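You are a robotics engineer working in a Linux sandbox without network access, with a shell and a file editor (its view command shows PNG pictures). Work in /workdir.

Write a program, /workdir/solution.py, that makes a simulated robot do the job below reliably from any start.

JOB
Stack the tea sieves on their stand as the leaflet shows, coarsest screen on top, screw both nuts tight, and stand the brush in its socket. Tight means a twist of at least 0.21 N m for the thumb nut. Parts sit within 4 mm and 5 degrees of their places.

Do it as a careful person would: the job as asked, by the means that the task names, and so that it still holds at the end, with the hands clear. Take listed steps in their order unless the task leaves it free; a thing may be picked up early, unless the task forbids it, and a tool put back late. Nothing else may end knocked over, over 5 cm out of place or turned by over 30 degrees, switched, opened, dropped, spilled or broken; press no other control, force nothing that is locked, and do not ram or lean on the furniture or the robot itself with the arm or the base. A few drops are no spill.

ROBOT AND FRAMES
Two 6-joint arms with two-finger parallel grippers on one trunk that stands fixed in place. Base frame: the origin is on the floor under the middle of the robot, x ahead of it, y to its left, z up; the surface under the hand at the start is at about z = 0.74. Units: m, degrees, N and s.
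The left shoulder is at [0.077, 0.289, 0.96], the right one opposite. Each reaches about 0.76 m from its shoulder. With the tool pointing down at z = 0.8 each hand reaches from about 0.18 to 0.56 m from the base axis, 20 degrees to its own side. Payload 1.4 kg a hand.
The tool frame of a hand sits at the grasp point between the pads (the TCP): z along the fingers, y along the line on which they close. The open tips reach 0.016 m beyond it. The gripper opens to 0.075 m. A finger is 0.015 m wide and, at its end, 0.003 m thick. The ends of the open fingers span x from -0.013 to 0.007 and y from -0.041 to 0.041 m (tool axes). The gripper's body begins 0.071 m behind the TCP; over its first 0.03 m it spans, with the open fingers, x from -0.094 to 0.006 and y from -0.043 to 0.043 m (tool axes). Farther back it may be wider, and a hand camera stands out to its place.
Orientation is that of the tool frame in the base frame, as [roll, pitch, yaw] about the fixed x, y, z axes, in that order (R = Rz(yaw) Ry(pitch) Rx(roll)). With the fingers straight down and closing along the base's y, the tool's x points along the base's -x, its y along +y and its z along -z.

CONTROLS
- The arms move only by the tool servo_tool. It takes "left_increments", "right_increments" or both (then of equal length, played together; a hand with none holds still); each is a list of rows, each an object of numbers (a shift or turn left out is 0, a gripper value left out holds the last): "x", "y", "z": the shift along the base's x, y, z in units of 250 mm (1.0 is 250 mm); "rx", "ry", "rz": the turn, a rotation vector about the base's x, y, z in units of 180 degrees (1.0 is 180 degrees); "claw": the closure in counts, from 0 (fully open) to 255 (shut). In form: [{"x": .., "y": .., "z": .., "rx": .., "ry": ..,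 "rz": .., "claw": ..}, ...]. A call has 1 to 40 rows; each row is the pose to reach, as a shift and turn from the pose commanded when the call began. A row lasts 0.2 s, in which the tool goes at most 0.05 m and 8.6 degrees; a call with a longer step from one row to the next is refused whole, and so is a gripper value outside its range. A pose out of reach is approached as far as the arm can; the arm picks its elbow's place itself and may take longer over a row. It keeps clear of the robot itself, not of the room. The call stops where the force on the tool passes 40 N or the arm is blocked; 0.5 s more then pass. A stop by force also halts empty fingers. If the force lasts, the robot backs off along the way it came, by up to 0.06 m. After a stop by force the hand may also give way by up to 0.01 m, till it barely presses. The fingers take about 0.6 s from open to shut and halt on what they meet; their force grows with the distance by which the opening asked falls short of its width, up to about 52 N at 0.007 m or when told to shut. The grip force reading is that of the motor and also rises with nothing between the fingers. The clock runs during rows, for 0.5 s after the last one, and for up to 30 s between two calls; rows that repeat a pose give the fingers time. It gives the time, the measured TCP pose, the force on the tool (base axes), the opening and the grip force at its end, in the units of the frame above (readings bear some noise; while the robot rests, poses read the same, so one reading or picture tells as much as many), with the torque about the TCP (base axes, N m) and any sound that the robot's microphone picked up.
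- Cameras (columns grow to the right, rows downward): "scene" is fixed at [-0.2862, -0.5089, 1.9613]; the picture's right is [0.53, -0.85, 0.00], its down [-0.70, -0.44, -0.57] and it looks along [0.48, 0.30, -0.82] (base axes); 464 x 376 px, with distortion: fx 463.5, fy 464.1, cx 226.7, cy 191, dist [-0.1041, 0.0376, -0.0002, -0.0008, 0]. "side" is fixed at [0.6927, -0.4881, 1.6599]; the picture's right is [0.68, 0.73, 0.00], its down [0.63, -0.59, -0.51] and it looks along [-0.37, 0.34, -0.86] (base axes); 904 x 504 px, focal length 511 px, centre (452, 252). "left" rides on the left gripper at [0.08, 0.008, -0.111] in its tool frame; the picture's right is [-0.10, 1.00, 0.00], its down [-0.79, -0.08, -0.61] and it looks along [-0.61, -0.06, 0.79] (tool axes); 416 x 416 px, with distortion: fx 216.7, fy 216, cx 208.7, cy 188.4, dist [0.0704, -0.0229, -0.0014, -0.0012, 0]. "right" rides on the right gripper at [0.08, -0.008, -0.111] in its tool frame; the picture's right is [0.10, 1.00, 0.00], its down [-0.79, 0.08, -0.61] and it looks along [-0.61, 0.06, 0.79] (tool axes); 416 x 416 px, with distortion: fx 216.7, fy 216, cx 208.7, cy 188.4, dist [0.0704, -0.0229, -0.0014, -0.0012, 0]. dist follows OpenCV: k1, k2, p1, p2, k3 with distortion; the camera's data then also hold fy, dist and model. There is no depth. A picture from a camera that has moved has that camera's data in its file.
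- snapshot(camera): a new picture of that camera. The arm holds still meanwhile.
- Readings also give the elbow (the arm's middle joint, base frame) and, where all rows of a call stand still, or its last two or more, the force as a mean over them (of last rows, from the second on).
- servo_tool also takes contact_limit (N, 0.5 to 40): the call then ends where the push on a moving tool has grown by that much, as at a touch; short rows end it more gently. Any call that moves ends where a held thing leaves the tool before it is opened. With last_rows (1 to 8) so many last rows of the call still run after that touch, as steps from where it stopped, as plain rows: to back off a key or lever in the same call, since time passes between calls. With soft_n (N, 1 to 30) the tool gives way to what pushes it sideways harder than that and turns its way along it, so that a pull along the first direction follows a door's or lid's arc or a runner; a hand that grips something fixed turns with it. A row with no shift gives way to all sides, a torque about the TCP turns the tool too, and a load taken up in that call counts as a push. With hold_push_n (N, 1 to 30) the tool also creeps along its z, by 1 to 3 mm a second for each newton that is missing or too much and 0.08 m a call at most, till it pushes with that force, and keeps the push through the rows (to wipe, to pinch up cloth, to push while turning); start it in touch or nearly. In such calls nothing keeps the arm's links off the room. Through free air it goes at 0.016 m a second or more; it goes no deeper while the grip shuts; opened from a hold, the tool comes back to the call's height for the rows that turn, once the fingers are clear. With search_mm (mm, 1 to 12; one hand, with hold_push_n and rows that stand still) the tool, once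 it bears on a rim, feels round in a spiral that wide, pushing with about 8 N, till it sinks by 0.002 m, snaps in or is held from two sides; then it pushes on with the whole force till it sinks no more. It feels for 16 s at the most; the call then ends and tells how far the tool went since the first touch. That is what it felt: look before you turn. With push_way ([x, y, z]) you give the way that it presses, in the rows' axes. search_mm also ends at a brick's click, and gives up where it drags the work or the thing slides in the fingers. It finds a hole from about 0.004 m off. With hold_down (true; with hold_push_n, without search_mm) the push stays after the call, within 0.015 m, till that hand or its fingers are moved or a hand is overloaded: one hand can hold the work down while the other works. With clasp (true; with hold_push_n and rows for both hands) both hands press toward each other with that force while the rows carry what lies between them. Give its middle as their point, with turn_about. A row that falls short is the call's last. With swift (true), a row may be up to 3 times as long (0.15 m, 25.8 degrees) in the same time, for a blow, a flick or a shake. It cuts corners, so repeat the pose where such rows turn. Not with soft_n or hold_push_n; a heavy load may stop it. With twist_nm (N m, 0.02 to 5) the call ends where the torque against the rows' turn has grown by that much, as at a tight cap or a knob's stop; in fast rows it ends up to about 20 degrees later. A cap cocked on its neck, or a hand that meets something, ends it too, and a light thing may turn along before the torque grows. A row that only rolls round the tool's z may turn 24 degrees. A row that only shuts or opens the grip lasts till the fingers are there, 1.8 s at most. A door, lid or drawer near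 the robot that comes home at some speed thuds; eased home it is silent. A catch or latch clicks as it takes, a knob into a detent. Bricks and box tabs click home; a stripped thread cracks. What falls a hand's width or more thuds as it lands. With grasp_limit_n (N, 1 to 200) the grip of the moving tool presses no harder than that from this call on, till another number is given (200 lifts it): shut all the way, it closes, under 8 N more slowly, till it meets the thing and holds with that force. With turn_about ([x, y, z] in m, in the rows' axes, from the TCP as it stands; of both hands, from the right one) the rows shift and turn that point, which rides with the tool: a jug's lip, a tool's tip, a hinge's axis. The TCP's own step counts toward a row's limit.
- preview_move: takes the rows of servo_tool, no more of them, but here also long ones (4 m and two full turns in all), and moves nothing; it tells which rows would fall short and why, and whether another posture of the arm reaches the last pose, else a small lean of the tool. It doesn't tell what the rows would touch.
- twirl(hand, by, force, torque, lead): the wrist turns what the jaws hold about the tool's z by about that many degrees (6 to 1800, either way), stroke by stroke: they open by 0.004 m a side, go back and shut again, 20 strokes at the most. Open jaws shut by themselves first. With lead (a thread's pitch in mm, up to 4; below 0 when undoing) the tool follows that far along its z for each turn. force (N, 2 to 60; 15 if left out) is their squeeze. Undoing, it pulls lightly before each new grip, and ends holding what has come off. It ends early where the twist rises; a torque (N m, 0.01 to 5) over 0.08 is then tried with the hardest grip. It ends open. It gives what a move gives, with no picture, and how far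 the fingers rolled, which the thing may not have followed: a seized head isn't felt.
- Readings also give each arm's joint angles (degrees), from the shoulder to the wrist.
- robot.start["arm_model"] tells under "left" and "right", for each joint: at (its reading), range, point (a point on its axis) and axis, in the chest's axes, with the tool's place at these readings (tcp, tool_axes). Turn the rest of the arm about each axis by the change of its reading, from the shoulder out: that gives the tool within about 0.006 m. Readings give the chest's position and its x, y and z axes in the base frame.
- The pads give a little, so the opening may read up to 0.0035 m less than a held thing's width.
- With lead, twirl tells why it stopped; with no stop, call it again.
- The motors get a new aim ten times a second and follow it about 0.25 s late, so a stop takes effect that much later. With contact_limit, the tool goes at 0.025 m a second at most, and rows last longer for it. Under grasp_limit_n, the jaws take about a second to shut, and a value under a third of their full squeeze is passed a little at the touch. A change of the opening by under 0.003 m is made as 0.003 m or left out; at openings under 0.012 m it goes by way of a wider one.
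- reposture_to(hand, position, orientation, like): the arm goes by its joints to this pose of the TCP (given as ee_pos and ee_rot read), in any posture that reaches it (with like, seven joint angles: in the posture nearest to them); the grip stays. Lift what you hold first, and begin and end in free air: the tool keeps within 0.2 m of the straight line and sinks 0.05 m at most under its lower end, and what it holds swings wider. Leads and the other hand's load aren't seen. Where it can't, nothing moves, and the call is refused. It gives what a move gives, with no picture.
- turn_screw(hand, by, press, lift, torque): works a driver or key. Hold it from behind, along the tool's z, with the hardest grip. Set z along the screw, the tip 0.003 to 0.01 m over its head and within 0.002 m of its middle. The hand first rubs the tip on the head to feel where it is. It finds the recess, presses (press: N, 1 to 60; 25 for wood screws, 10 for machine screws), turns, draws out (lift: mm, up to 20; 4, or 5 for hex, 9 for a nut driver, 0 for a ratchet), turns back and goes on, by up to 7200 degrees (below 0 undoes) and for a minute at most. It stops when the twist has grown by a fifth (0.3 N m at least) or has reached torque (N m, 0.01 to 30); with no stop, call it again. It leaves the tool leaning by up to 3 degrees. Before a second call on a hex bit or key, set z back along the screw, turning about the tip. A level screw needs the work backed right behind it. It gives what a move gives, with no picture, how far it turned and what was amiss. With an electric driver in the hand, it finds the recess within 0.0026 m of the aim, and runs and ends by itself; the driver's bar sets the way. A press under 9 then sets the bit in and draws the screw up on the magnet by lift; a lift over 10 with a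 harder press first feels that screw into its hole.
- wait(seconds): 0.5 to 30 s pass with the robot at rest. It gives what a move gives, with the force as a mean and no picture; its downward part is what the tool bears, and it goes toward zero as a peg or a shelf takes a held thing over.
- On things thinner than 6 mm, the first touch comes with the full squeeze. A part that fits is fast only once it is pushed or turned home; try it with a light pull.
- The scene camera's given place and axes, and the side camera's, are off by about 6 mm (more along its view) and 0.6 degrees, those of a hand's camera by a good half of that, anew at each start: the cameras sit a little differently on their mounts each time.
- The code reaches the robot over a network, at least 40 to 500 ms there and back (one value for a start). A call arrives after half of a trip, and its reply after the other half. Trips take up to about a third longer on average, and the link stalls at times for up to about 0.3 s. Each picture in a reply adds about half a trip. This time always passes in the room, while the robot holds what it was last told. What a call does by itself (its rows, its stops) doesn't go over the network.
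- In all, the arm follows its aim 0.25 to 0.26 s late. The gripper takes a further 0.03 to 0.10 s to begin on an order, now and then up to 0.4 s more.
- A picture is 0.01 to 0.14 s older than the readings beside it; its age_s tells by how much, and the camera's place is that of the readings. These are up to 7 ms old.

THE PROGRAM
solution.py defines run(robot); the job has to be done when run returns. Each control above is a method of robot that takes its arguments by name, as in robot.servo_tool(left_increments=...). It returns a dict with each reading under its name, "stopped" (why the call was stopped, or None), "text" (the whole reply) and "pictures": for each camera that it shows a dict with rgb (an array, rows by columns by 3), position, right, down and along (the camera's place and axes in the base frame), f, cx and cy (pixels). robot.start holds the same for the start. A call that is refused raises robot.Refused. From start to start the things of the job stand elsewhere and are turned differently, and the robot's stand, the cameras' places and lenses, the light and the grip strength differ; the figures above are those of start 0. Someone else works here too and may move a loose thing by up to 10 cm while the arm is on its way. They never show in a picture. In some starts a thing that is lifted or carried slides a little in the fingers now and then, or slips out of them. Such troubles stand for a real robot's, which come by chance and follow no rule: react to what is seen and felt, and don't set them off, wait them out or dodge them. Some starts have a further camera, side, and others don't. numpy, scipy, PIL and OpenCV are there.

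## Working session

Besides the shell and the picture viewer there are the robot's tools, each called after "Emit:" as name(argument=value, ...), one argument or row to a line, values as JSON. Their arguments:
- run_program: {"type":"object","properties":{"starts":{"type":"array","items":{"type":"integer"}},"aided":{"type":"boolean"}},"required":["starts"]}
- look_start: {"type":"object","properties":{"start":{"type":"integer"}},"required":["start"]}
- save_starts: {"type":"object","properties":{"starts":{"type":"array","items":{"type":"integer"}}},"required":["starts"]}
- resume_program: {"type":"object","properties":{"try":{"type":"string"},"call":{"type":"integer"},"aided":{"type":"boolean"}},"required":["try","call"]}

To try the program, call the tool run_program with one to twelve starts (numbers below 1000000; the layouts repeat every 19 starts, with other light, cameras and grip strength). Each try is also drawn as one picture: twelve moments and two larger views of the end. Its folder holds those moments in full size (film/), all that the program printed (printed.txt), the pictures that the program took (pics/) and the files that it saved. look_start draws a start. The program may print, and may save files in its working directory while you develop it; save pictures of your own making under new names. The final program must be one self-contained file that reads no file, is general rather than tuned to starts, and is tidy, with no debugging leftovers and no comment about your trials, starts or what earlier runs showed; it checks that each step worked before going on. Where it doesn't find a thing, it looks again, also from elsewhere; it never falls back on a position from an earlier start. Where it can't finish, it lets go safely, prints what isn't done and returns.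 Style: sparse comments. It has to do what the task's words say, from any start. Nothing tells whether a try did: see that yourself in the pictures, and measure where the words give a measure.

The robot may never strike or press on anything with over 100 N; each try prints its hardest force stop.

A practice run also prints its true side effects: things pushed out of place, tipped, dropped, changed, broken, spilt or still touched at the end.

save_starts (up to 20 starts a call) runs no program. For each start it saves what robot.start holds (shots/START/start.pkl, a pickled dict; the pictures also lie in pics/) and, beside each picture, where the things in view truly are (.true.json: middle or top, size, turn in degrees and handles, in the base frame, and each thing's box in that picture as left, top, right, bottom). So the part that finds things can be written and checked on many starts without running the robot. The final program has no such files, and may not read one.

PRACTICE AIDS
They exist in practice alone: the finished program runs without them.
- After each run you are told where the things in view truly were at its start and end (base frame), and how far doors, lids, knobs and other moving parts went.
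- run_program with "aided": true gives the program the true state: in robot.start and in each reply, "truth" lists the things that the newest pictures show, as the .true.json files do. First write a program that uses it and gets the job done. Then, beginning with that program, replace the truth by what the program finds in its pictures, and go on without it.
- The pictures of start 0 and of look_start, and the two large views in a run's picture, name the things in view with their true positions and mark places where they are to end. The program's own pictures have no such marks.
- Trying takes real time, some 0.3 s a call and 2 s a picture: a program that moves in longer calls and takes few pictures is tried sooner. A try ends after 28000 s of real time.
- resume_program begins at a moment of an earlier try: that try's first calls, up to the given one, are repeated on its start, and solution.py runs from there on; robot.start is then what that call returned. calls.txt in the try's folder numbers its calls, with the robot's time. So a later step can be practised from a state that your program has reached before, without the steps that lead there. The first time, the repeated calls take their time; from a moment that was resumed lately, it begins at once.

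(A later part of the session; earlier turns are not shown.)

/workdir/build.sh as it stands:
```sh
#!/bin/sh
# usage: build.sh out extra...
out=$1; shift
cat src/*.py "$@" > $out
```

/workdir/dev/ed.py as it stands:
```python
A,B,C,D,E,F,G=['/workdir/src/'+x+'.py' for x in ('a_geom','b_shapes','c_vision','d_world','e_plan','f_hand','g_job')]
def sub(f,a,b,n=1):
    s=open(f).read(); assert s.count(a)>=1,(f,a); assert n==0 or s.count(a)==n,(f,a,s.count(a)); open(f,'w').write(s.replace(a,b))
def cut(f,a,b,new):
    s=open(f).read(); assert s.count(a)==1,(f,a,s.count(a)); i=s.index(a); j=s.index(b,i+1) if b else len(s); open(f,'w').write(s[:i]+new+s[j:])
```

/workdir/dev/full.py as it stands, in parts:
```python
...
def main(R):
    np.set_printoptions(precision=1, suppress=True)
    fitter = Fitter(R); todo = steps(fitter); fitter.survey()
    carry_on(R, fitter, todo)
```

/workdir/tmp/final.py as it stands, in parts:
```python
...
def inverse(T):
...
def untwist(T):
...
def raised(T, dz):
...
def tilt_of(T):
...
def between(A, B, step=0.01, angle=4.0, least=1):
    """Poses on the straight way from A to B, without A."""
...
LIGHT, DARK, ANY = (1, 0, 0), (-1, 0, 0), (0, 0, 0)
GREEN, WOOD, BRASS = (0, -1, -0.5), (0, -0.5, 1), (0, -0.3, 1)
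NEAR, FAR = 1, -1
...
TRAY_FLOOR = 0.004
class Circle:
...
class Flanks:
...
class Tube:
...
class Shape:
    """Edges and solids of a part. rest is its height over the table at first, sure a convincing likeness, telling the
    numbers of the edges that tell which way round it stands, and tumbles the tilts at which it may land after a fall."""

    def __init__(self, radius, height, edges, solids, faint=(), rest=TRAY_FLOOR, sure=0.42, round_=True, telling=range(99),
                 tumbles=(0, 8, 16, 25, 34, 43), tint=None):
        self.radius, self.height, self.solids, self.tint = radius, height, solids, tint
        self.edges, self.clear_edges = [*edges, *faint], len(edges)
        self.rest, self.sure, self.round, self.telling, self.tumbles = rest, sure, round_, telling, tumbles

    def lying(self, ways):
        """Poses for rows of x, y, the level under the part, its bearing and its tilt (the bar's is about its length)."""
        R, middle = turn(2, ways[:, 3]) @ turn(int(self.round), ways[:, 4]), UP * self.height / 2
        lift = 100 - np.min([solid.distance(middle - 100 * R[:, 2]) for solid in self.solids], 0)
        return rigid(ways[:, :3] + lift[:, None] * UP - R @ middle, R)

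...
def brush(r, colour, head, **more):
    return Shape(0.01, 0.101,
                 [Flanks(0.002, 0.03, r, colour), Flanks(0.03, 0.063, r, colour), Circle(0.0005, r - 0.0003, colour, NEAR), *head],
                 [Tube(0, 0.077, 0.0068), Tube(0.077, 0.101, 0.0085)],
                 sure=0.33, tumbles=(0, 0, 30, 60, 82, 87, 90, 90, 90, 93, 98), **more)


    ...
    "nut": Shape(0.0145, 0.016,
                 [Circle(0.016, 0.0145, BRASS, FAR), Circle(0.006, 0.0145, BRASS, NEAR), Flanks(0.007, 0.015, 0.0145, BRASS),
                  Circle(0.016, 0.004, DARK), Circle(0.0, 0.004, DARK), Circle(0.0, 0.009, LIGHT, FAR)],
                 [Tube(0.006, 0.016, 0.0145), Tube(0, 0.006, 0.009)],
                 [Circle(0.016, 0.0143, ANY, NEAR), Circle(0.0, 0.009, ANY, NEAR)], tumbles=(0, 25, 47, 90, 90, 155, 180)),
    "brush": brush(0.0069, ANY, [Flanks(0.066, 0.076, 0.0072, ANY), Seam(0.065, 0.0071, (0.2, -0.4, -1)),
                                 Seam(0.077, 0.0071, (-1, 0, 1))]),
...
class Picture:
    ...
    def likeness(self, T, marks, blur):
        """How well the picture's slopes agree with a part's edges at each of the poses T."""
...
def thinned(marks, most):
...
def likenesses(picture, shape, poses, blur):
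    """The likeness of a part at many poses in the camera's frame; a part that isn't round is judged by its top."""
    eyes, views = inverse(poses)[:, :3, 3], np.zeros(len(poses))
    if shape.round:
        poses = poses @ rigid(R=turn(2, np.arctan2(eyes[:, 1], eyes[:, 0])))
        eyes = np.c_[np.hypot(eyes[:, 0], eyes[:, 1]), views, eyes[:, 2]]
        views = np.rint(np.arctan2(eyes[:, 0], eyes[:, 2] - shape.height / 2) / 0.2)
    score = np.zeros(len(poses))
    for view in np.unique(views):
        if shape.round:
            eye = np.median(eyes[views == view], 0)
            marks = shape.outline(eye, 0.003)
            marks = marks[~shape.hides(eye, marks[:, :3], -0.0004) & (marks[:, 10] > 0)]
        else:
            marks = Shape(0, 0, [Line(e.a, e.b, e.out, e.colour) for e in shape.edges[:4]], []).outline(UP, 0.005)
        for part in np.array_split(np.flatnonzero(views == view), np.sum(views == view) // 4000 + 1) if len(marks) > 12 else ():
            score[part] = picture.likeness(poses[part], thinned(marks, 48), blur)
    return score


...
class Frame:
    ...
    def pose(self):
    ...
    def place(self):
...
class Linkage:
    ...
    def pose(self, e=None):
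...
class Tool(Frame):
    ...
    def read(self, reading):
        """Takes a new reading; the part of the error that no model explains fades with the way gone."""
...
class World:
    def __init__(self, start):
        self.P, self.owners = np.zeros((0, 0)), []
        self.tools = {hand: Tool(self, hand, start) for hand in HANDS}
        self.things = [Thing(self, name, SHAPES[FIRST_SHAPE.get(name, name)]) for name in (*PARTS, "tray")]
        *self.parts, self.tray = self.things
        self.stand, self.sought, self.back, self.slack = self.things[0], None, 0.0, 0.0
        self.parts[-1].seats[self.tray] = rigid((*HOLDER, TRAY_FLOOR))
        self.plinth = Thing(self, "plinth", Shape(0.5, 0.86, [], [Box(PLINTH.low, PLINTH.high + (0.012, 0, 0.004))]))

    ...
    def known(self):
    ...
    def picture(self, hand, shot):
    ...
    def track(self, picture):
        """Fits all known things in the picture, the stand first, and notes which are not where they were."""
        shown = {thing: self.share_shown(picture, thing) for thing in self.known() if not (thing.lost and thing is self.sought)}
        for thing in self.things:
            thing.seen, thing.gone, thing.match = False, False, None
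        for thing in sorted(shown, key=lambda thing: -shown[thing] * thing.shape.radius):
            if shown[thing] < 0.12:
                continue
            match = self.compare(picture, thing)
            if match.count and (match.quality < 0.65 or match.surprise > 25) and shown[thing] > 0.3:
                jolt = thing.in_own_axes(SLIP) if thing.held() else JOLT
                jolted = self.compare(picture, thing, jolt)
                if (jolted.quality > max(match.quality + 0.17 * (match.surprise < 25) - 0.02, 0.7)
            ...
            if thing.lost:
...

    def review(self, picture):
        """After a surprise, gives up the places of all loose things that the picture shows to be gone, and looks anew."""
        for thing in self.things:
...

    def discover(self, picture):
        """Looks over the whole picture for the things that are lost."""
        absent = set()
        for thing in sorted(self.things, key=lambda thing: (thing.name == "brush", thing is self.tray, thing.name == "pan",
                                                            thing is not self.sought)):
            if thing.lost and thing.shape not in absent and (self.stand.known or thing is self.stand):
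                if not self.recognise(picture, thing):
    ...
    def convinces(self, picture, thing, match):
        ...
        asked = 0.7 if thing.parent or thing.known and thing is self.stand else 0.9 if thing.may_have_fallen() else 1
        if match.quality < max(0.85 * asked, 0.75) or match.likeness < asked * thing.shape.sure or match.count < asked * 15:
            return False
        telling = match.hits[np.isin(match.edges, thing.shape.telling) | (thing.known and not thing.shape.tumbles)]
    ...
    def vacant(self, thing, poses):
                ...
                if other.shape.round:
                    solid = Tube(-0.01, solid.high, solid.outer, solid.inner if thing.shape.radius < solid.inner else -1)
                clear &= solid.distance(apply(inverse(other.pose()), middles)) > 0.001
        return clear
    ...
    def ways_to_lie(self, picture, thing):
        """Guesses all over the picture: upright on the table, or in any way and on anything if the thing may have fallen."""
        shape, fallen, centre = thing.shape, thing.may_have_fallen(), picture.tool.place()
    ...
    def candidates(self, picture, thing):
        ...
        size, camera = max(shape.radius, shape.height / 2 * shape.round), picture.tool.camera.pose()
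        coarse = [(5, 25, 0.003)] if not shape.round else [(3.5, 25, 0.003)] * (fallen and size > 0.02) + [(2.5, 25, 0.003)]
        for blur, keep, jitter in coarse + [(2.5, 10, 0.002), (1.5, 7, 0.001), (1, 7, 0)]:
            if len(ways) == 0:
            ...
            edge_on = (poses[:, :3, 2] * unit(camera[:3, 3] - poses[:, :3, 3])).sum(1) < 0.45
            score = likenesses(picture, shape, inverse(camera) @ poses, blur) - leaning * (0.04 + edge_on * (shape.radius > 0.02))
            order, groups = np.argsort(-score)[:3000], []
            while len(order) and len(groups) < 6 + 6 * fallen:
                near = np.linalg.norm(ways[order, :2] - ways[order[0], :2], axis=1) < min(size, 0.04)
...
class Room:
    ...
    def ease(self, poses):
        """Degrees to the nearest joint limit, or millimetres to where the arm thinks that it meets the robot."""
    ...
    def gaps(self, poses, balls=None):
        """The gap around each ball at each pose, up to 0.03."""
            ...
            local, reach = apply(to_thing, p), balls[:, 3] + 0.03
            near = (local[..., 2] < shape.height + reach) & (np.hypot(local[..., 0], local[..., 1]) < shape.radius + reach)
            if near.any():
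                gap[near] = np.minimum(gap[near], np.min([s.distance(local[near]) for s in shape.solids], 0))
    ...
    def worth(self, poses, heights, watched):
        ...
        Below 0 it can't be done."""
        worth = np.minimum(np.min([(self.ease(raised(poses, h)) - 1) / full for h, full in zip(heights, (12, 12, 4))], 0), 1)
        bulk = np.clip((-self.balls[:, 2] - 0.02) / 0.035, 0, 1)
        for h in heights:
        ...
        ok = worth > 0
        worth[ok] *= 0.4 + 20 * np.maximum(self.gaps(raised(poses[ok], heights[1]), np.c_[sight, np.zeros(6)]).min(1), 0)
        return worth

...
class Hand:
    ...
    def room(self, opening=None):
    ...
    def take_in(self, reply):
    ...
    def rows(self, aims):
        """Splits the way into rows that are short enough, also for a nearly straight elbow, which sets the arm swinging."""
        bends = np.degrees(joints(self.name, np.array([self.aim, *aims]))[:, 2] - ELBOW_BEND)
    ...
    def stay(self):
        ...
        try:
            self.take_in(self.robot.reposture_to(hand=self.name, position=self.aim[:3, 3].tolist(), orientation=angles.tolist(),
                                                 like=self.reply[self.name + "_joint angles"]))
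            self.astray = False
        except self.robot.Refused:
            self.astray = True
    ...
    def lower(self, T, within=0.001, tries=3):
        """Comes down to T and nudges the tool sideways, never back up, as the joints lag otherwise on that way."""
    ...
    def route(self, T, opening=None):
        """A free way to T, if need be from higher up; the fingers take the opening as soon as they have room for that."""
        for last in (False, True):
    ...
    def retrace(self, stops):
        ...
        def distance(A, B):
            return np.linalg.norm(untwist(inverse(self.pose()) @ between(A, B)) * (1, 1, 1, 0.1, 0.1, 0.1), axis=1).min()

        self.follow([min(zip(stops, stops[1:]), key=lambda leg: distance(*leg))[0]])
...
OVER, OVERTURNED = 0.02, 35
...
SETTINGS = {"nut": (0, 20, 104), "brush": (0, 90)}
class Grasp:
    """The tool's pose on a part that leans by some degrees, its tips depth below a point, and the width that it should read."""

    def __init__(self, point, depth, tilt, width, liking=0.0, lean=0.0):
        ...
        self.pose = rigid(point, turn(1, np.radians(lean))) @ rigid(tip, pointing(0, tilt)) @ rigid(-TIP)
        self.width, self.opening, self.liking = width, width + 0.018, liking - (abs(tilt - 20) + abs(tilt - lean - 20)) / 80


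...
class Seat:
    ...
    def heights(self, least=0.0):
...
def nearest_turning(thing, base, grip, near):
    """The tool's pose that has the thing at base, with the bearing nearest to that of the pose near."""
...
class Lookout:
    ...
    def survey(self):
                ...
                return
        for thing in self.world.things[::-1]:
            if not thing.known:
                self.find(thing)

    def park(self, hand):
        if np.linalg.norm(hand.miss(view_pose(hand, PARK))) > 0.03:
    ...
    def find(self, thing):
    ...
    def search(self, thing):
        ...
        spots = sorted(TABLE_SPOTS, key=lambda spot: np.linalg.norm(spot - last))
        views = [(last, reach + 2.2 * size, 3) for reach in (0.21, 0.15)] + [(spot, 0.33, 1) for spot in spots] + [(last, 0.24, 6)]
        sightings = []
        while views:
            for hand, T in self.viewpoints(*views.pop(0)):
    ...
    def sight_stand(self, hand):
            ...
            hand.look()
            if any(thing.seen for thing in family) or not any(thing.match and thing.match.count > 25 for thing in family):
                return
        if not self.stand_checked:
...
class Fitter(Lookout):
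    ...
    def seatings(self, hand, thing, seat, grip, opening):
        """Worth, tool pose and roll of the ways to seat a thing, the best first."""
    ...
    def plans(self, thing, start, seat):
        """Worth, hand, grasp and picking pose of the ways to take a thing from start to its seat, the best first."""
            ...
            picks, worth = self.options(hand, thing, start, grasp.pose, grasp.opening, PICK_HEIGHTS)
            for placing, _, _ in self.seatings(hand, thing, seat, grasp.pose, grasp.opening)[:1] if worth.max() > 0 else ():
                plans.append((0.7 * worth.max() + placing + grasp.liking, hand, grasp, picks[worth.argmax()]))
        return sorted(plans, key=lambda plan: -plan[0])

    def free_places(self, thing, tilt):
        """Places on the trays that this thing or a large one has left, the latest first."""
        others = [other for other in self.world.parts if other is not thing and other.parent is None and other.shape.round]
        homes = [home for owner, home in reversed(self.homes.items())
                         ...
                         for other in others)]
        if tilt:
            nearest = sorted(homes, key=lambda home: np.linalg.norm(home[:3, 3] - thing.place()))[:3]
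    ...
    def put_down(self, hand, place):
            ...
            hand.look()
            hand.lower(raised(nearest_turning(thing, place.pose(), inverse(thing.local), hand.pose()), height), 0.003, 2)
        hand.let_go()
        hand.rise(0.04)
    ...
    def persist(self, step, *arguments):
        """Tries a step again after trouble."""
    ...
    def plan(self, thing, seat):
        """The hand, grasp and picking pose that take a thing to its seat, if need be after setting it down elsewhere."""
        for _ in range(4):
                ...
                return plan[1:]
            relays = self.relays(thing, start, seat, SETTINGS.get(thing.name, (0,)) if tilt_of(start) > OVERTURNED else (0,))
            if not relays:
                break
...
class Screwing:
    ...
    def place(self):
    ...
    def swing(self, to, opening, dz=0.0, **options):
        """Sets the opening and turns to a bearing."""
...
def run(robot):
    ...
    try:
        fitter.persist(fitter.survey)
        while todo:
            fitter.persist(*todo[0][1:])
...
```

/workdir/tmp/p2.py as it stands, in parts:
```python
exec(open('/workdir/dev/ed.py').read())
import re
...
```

```bash
cd /workdir && cat > tmp/p3.py <<'EOF'
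exec(open('/workdir/dev/ed.py').read())
cut(B,'''    """Edges and solids of a part. rest''','''        self.radius, self.height, self.solids''','''    """Edges and solids of a part. rest is its height over the table at first, sure a convincing likeness, telling
    the numbers of the edges that tell which way round it stands, and tumbles the tilts at which it may land."""

    def __init__(self, radius, height, edges, solids, faint=(), rest=TRAY_FLOOR, sure=0.42, round_=True,
                 telling=range(99), tumbles=(0, 8, 16, 25, 34, 43), tint=None):
''')
sub(B,"the level under the part, its bearing and its tilt (the bar's is about its length).","the level under the part, its bearing and its tilt (for the bar, a roll).")
sub(B,"Flanks(0.03, 0.063, r, colour), Circle(0.0005, r - 0.0003, colour, NEAR), *head],","Flanks(0.03, 0.063, r, colour),\n                  Circle(0.0005, r - 0.0003, colour, NEAR), *head],")
sub(B,'''Circle(0.006, 0.0145, BRASS, NEAR), Flanks(0.007, 0.015, 0.0145, BRASS),
''','''Circle(0.006, 0.0145, BRASS, NEAR),
                  Flanks(0.007, 0.015, 0.0145, BRASS),
''')
sub(B,"Circle(0.0, 0.009, ANY, NEAR)], tumbles","Circle(0.0, 0.009, ANY, NEAR)],\n                 tumbles")
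sub(C,'''        for part in np.array_split(np.flatnonzero(views == view), np.sum(views == view) // 4000 + 1) if len(marks) > 12 else ():
            score[part] = picture.likeness(poses[part], thinned(marks, 48), blur)
''','''        if len(marks) > 12:
            for part in np.array_split(np.flatnonzero(views == view), np.sum(views == view) // 4000 + 1):
                score[part] = picture.likeness(poses[part], thinned(marks, 48), blur)
''')
sub(D,"for thing in self.known() if not (thing.lost and thing is self.sought)}","for thing in self.known()\n                 if not (thing.lost and thing is self.sought)}")
sub(D,"After a surprise, gives up the places of all loose things that the picture shows to be gone, and looks anew.","Gives up the places of all loose things that the picture shows to be gone, and looks for them anew.")
cut(D,'''        absent = set()
''','''            if thing.lost and thing.shape not''','''        def turn_of(thing):
            return thing.name == "brush", thing is self.tray, thing.name == "pan", thing is not self.sought

        absent = set()
        for thing in sorted(self.things, key=turn_of):
''')
sub(D,'''        if match.quality < max(0.85 * asked, 0.75) or match.likeness < asked * thing.shape.sure or match.count < asked * 15:
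''','''        if (match.quality < max(0.85 * asked, 0.75) or match.likeness < asked * thing.shape.sure
                or match.count < asked * 15):
''')
sub(D,'''                    solid = Tube(-0.01, solid.high, solid.outer, solid.inner if thing.shape.radius < solid.inner else -1)
''','''                    hollow = solid.inner if thing.shape.radius < solid.inner else -1
                    solid = Tube(-0.01, solid.high, solid.outer, hollow)
''')
sub(D,"Guesses all over the picture: upright on the table, or in any way and on anything if the thing may have fallen.","Guesses all over the picture: upright on the table or, after a fall, in any way and on anything.")
sub(D,'''        coarse = [(5, 25, 0.003)] if not shape.round else [(3.5, 25, 0.003)] * (fallen and size > 0.02) + [(2.5, 25, 0.003)]
        for blur, keep, jitter in coarse + [''','''        coarse = (5,) if not shape.round else (3.5, 2.5) if fallen and size > 0.02 else (2.5,)
        for blur, keep, jitter in [(blur, 25, 0.003) for blur in coarse] + [''')
sub(D,'''            score = likenesses(picture, shape, inverse(camera) @ poses, blur) - leaning * (0.04 + edge_on * (shape.radius > 0.02))
''','''            score = likenesses(picture, shape, inverse(camera) @ poses, blur)
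            score -= leaning * (0.04 + edge_on * (shape.radius > 0.02))
''')
sub(D,"self.things[0], None, 0.0, 0.0","self.things[0], None, 0.5, 0.0")
sub(E,'''            near = (local[..., 2] < shape.height + reach) & (np.hypot(local[..., 0], local[..., 1]) < shape.radius + reach)
''','''            near = np.hypot(local[..., 0], local[..., 1]) < shape.radius + reach
            near &= local[..., 2] < shape.height + reach
''')
sub(E,'''        worth = np.minimum(np.min([(self.ease(raised(poses, h)) - 1) / full for h, full in zip(heights, (12, 12, 4))], 0), 1)
''','''        ease = [(self.ease(raised(poses, h)) - 1) / full for h, full in zip(heights, (12, 12, 4))]
        worth = np.minimum(np.min(ease, 0), 1)
''')
sub(E,'''        worth[ok] *= 0.4 + 20 * np.maximum(self.gaps(raised(poses[ok], heights[1]), np.c_[sight, np.zeros(6)]).min(1), 0)
''','''        clear = self.gaps(raised(poses[ok], heights[1]), np.c_[sight, np.zeros(6)]).min(1)
        worth[ok] *= 0.4 + 20 * np.maximum(clear, 0)
''')
sub(F,"Splits the way into rows that are short enough, also for a nearly straight elbow, which sets the arm swinging.","Splits the way into short rows; shorter still with a nearly straight elbow, lest the arm swing.")
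sub(F,'''            self.take_in(self.robot.reposture_to(hand=self.name, position=self.aim[:3, 3].tolist(), orientation=angles.tolist(),
                                                 like=self.reply[self.name + "_joint angles"]))
''','''            self.take_in(self.robot.reposture_to(hand=self.name, position=self.aim[:3, 3].tolist(),
                                                 orientation=angles.tolist(),
                                                 like=self.reply[self.name + "_joint angles"]))
''')
sub(F,"A free way to T, if need be from higher up; the fingers take the opening as soon as they have room for that.","A free way to T, if need be from higher up; the fingers take the opening as soon as they have room.")
sub(F,'''            return np.linalg.norm(untwist(inverse(self.pose()) @ between(A, B)) * (1, 1, 1, 0.1, 0.1, 0.1), axis=1).min()
''','''            off = untwist(inverse(self.pose()) @ between(A, B))
            return np.linalg.norm(off * (1, 1, 1, 0.1, 0.1, 0.1), axis=1).min()
''')
sub(G,"The tool's pose on a part that leans by some degrees, its tips depth below a point, and the width that it should read.","The tool's pose on a part that may lean, with its tips depth below a point, and the width to be read.")
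sub(G,'''        self.width, self.opening, self.liking = width, width + 0.018, liking - (abs(tilt - 20) + abs(tilt - lean - 20)) / 80
''','''        self.width, self.opening = width, width + 0.018
        self.liking = liking - (abs(tilt - 20) + abs(tilt - lean - 20)) / 80
''')
sub(G,'''        views = [(last, reach + 2.2 * size, 3) for reach in (0.21, 0.15)] + [(spot, 0.33, 1) for spot in spots] + [(last, 0.24, 6)]
        sightings = []
''','''        views, sightings = [(last, reach + 2.2 * size, 3) for reach in (0.21, 0.15)], []
        views += [(spot, 0.33, 1) for spot in spots] + [(last, 0.24, 6)]
''')
sub(G,'''            if any(thing.seen for thing in family) or not any(thing.match and thing.match.count > 25 for thing in family):
''','''            in_view = any(thing.match and thing.match.count > 25 for thing in family)
            if not in_view or any(thing.seen for thing in family):
''')
sub(G,'''            for placing, _, _ in self.seatings(hand, thing, seat, grasp.pose, grasp.opening)[:1] if worth.max() > 0 else ():
                plans.append((0.7 * worth.max() + placing + grasp.liking, hand, grasp, picks[worth.argmax()]))
''','''            if worth.max() > 0:
                for placing, _, _ in self.seatings(hand, thing, seat, grasp.pose, grasp.opening)[:1]:
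                    plans.append((0.7 * worth.max() + placing + grasp.liking, hand, grasp, picks[worth.argmax()]))
''')
cut(G,'''        others = [other for other in self.world.parts''','''        if tilt:''','''        def suits(owner):
            if owner is thing and thing.name != "brush":
                return True
            return thing.shape.round and owner.shape.round and owner.shape.radius > 0.04

        def empty(home):
            return all(np.linalg.norm((other.place() - home[:3, 3])[:2]) > other.shape.radius + thing.shape.radius + 0.01
                       for other in self.world.parts if other is not thing and not other.parent and other.shape.round)

        homes = [home for owner, home in reversed(self.homes.items()) if suits(owner) and empty(home)]
''')
sub(G,'''            return all(np.linalg.norm((other.place() - home[:3, 3])[:2]) > other.shape.radius + thing.shape.radius + 0.01
''','''            reach = thing.shape.radius + 0.01
            return all(np.linalg.norm((other.place() - home[:3, 3])[:2]) > other.shape.radius + reach
''')
sub(G,'''            hand.lower(raised(nearest_turning(thing, place.pose(), inverse(thing.local), hand.pose()), height), 0.003, 2)
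''','''            down = nearest_turning(thing, place.pose(), inverse(thing.local), hand.pose())
            hand.lower(raised(down, height), 0.003, 2)
''')
sub(G,"The hand, grasp and picking pose that take a thing to its seat, if need be after setting it down elsewhere.","The hand, grasp and picking pose that take a thing to its seat, if need be by way of another place.")
sub(G,'''            relays = self.relays(thing, start, seat, SETTINGS.get(thing.name, (0,)) if tilt_of(start) > OVERTURNED else (0,))
''','''            tilts = SETTINGS.get(thing.name, (0,)) if tilt_of(start) > OVERTURNED else (0,)
            relays = self.relays(thing, start, seat, tilts)
''')
sub(G,'''                return
        for thing in self.world.things[::-1]:
            if not thing.known:
                self.find(thing)
''','''                return
''')
sub(G,'''        fitter.persist(fitter.survey)
''','''        fitter.survey()
        for thing in fitter.world.parts:
            if not thing.known:
                fitter.persist(fitter.find, thing)
''')
EOF
python tmp/p3.py && ./build.sh tmp/final.py && python dev/lint.py tmp/final.py 120 | cut -c1-170; cat dev/full.py
```

```text
unused ['run']
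marks {'eye'}
marks {'eye'}
2002 lines
972 122 for blur, keep, jitter in [(blur, 25, 0.003) for blur in coarse] + [(2.5, 10, 0.002), (1.5, 7, 0.001), (1, 7, 0)]:
def carry_on(R, fitter, todo):
    try:
        while todo:
            mark(R, (fitter, todo)); fitter.persist(*todo[0][1:]); todo.pop(0)
        print('DONE')
    except Trouble as trouble:
        print("STOPPED, as %s. Not done: %d" % (trouble, len(todo)))
    withdraw(fitter)
def main(R):
    np.set_printoptions(precision=1, suppress=True)
    fitter = Fitter(R); todo = steps(fitter); fitter.survey()
    carry_on(R, fitter, todo)
```

```bash
cd /workdir && ls && cat build.sh && cat dev/full.py dev/spy.py dev/devrun.py && wc -l src/*.py && grep -n "for blur, keep, jitter" src/d_world.py
```

```text
build.sh
dev
pics
runs
shots
solution.py
src
start0
tmp
#!/bin/sh
# usage: build.sh out extra...
out=$1; shift
cat src/*.py "$@" > $out
def carry_on(R, fitter, todo):
    try:
        while todo:
            mark(R, (fitter, todo)); fitter.persist(*todo[0][1:]); todo.pop(0)
        print('DONE')
    except Trouble as trouble:
        print("STOPPED, as %s. Not done: %d" % (trouble, len(todo)))
    withdraw(fitter)
def main(R):
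    np.set_printoptions(precision=1, suppress=True)
    fitter = Fitter(R); todo = steps(fitter); fitter.survey()
    carry_on(R, fitter, todo)


# ---- dev logging
def _truth(robot):
    for e in robot.log[::-1]:
        if e[2].get('truth'): return e[2]['truth']
    return []
def truth_near(hand, thing):
    key = thing.name.split()[0]
    tr = [t for t in _truth(hand.robot) if key in t['name'] and 'tray' not in t['name']]
    if not tr: return ''
    t = min(tr, key=lambda t: np.linalg.norm(np.array(t['centre']) - thing.middle()))
    return 'T', *[round(1e3 * x) for x in t['centre']], t['yaw'], t['tilt']
def _wrap(cls, name, after, before=None):
    f = getattr(cls, name)
    def g(*a, **k):
        if before: before(*a, **k)
        r = f(*a, **k)
        if after: after(r, *a, **k)
        return r
    setattr(cls, name, g)
def _n(hand): return '@%d' % (len(hand.robot.log) - 1)
def _q(t): return '%.2f%s' % (t.match.quality, '' if t.seen else '!') if t.match else '-'
def _az(T): return round(np.degrees(wrap(yaw_of(T) - np.pi)))
def _off(seat, t):
    T = seat.offset(t); return '%s tilt %.1f' % (np.round(T[:3, 3] * 1e3, 1), tilt_of(T))
_wrap(Fitter, 'pick', lambda r, job, hand, thing, *a: print('  ', _n(hand), 'held', hand.tool.opening, _q(thing), 'tilt %.1f' % tilt_of(thing.pose()), truth_near(hand, thing)),
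      lambda job, hand, thing, g, near: print(_n(hand), thing.name, hand.name, np.round(thing.place() * 1e3), 'tilt', round(np.degrees(np.arctan2(g.pose[0, 2], -g.pose[2, 2]))), 'lean %.0f' % tilt_of(thing.pose()), 'az', _az(near)))
_wrap(Fitter, 'carry', lambda r, job, hand, seat: print('  ', _n(hand), 'over', _off(seat, hand.load), 'az', _az(hand.pose()), 'roll', r))
Fitter.note = lambda job, what, hand, seat: print('     ', _n(hand), what, _off(seat, hand.load), _q(hand.load), _q(job.stand), truth_near(hand, hand.load), hand.reply[hand.name + '_ft_force'][2])
_wrap(Fitter, 'inspect', lambda r, job, hand, t, seat: print('  ', _n(hand), 'left', seat.holds(t), _off(seat, t), _q(t), _q(job.stand), truth_near(hand, t)))
_LOST = []
_wrap(Fitter, 'find', lambda r, job, t: _LOST.pop() and print('Found', t.name, np.round(t.middle() * 1e3), 'tilt %.0f' % tilt_of(t.pose()), _q(t), *truth_near(job.hands[0], t)),
      lambda job, t: _LOST.append(t.lost) or t.lost and print(_n(job.hands[0]), 'find', t.name))
_wrap(Fitter, 'put_down', lambda r, job, hand, place: print('  ', _n(hand), 'put down', np.round(place.pose()[:3, 3] * 1e3), round(tilt_of(place.pose()))))
_wrap(World, 'recognise', lambda r, w, pic, t: r and w.stand.known and t.known and print('      recognised', t.name, np.round(t.middle() * 1e3), 'tilt %.0f' % tilt_of(t.pose()), _q(t)))
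_wrap(Fitter, 'survey', lambda r, job: print(_n(job.hands[0]), 'survey, unknown:', [t.name for t in job.world.things if not t.known]))
_wrap(Screwing, 'plan', lambda r, s: print(_n(s.hand), 'screw', s.hand.name, 'tilt', round(180 - tilt_of(s.grasp.pose)), s.low, s.high))
Screwing.note = lambda s, what: print('     ', _n(s.hand), what, round(s.turned), 'M %.2f' % s.torque(), 'b %.0f' % s.bearing(), np.round(s.hand.miss(s.pose(s.bearing())) * -1e3, 1), s.hand.tool.opening, _q(s.nut), truth_near(s.hand, s.nut), (s.hand.reply['stopped'] or '')[30:60])


import pickle, io, time, traceback, sys
class Logged:
    def __init__(s, robot):
        s.robot, s.start, s.Refused, s.log, s.marks = robot, robot.start, robot.Refused, [('start', {}, robot.start)], {}
    def __getattr__(s, name):
        def call(**kw):
            r = getattr(s.robot, name)(**kw); s.log.append((name, kw, r)); return r
        return call
class _P(pickle.Pickler):
    def persistent_id(s, o):
        if isinstance(o, Logged) or type(o).__name__ == 'Replay': return ('robot',)
        if isinstance(o, type) and globals().get(o.__name__) is o and o.__name__ != 'Rotation': return ('class', o.__name__)
        if isinstance(o, Shape):
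            for k, v in SHAPES.items():
                if v is o: return ('shape', k)
def freeze(job):
    f = io.BytesIO(); _P(f).dump((job, RANDOM.bit_generator.state)); return f.getvalue()
def thaw(data, robot):
    class U(pickle.Unpickler):
        def persistent_load(s, i): return robot if i[0] == 'robot' else globals()[i[1]] if i[0] == 'class' else SHAPES[i[1]]
    job, RANDOM.bit_generator.state = U(io.BytesIO(data)).load()
    return job
class Tee:
    def __init__(s, R): s.R, s.real, s.f, s.line = R, sys.stdout, open('trace.txt', 'w'), ''
    def write(s, t):
        s.f.write(t); s.line += t
        if t.endswith('\n'):
            if s.line[:1].isupper(): s.real.write('%d %s' % (len(s.R.log) - 1, s.line))
            s.line = ''
    def flush(s): s.f.flush()
def run(robot):
    R = Logged(robot); t0 = time.time(); real, sys.stdout = sys.stdout, Tee(R)
    try: main(R)
    except Exception: traceback.print_exc(file=real)
    finally:
        sys.stdout.flush(); sys.stdout = real
        pickle.dump((R.log, R.marks), open('log.pkl', 'wb')); print('calls', len(R.log) - 1, 'real', round(time.time() - t0))
def mark(R, job):
    R.marks[len(R.log) - 1] = freeze(job); print('mark', len(R.log) - 1)
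def resumed(R, run, call):
    return thaw(pickle.load(open(f'/workdir/runs/{run}/log.pkl', 'rb'))[1][call], R)
  151 src/a_geom.py
  250 src/b_shapes.py
  202 src/c_vision.py
  388 src/d_world.py
  154 src/e_plan.py
  214 src/f_hand.py
  643 src/g_job.py
 2002 total
369:        for blur, keep, jitter in [(blur, 25, 0.003) for blur in coarse] + [(2.5, 10, 0.002), (1.5, 7, 0.001), (1, 7, 0)]:
```

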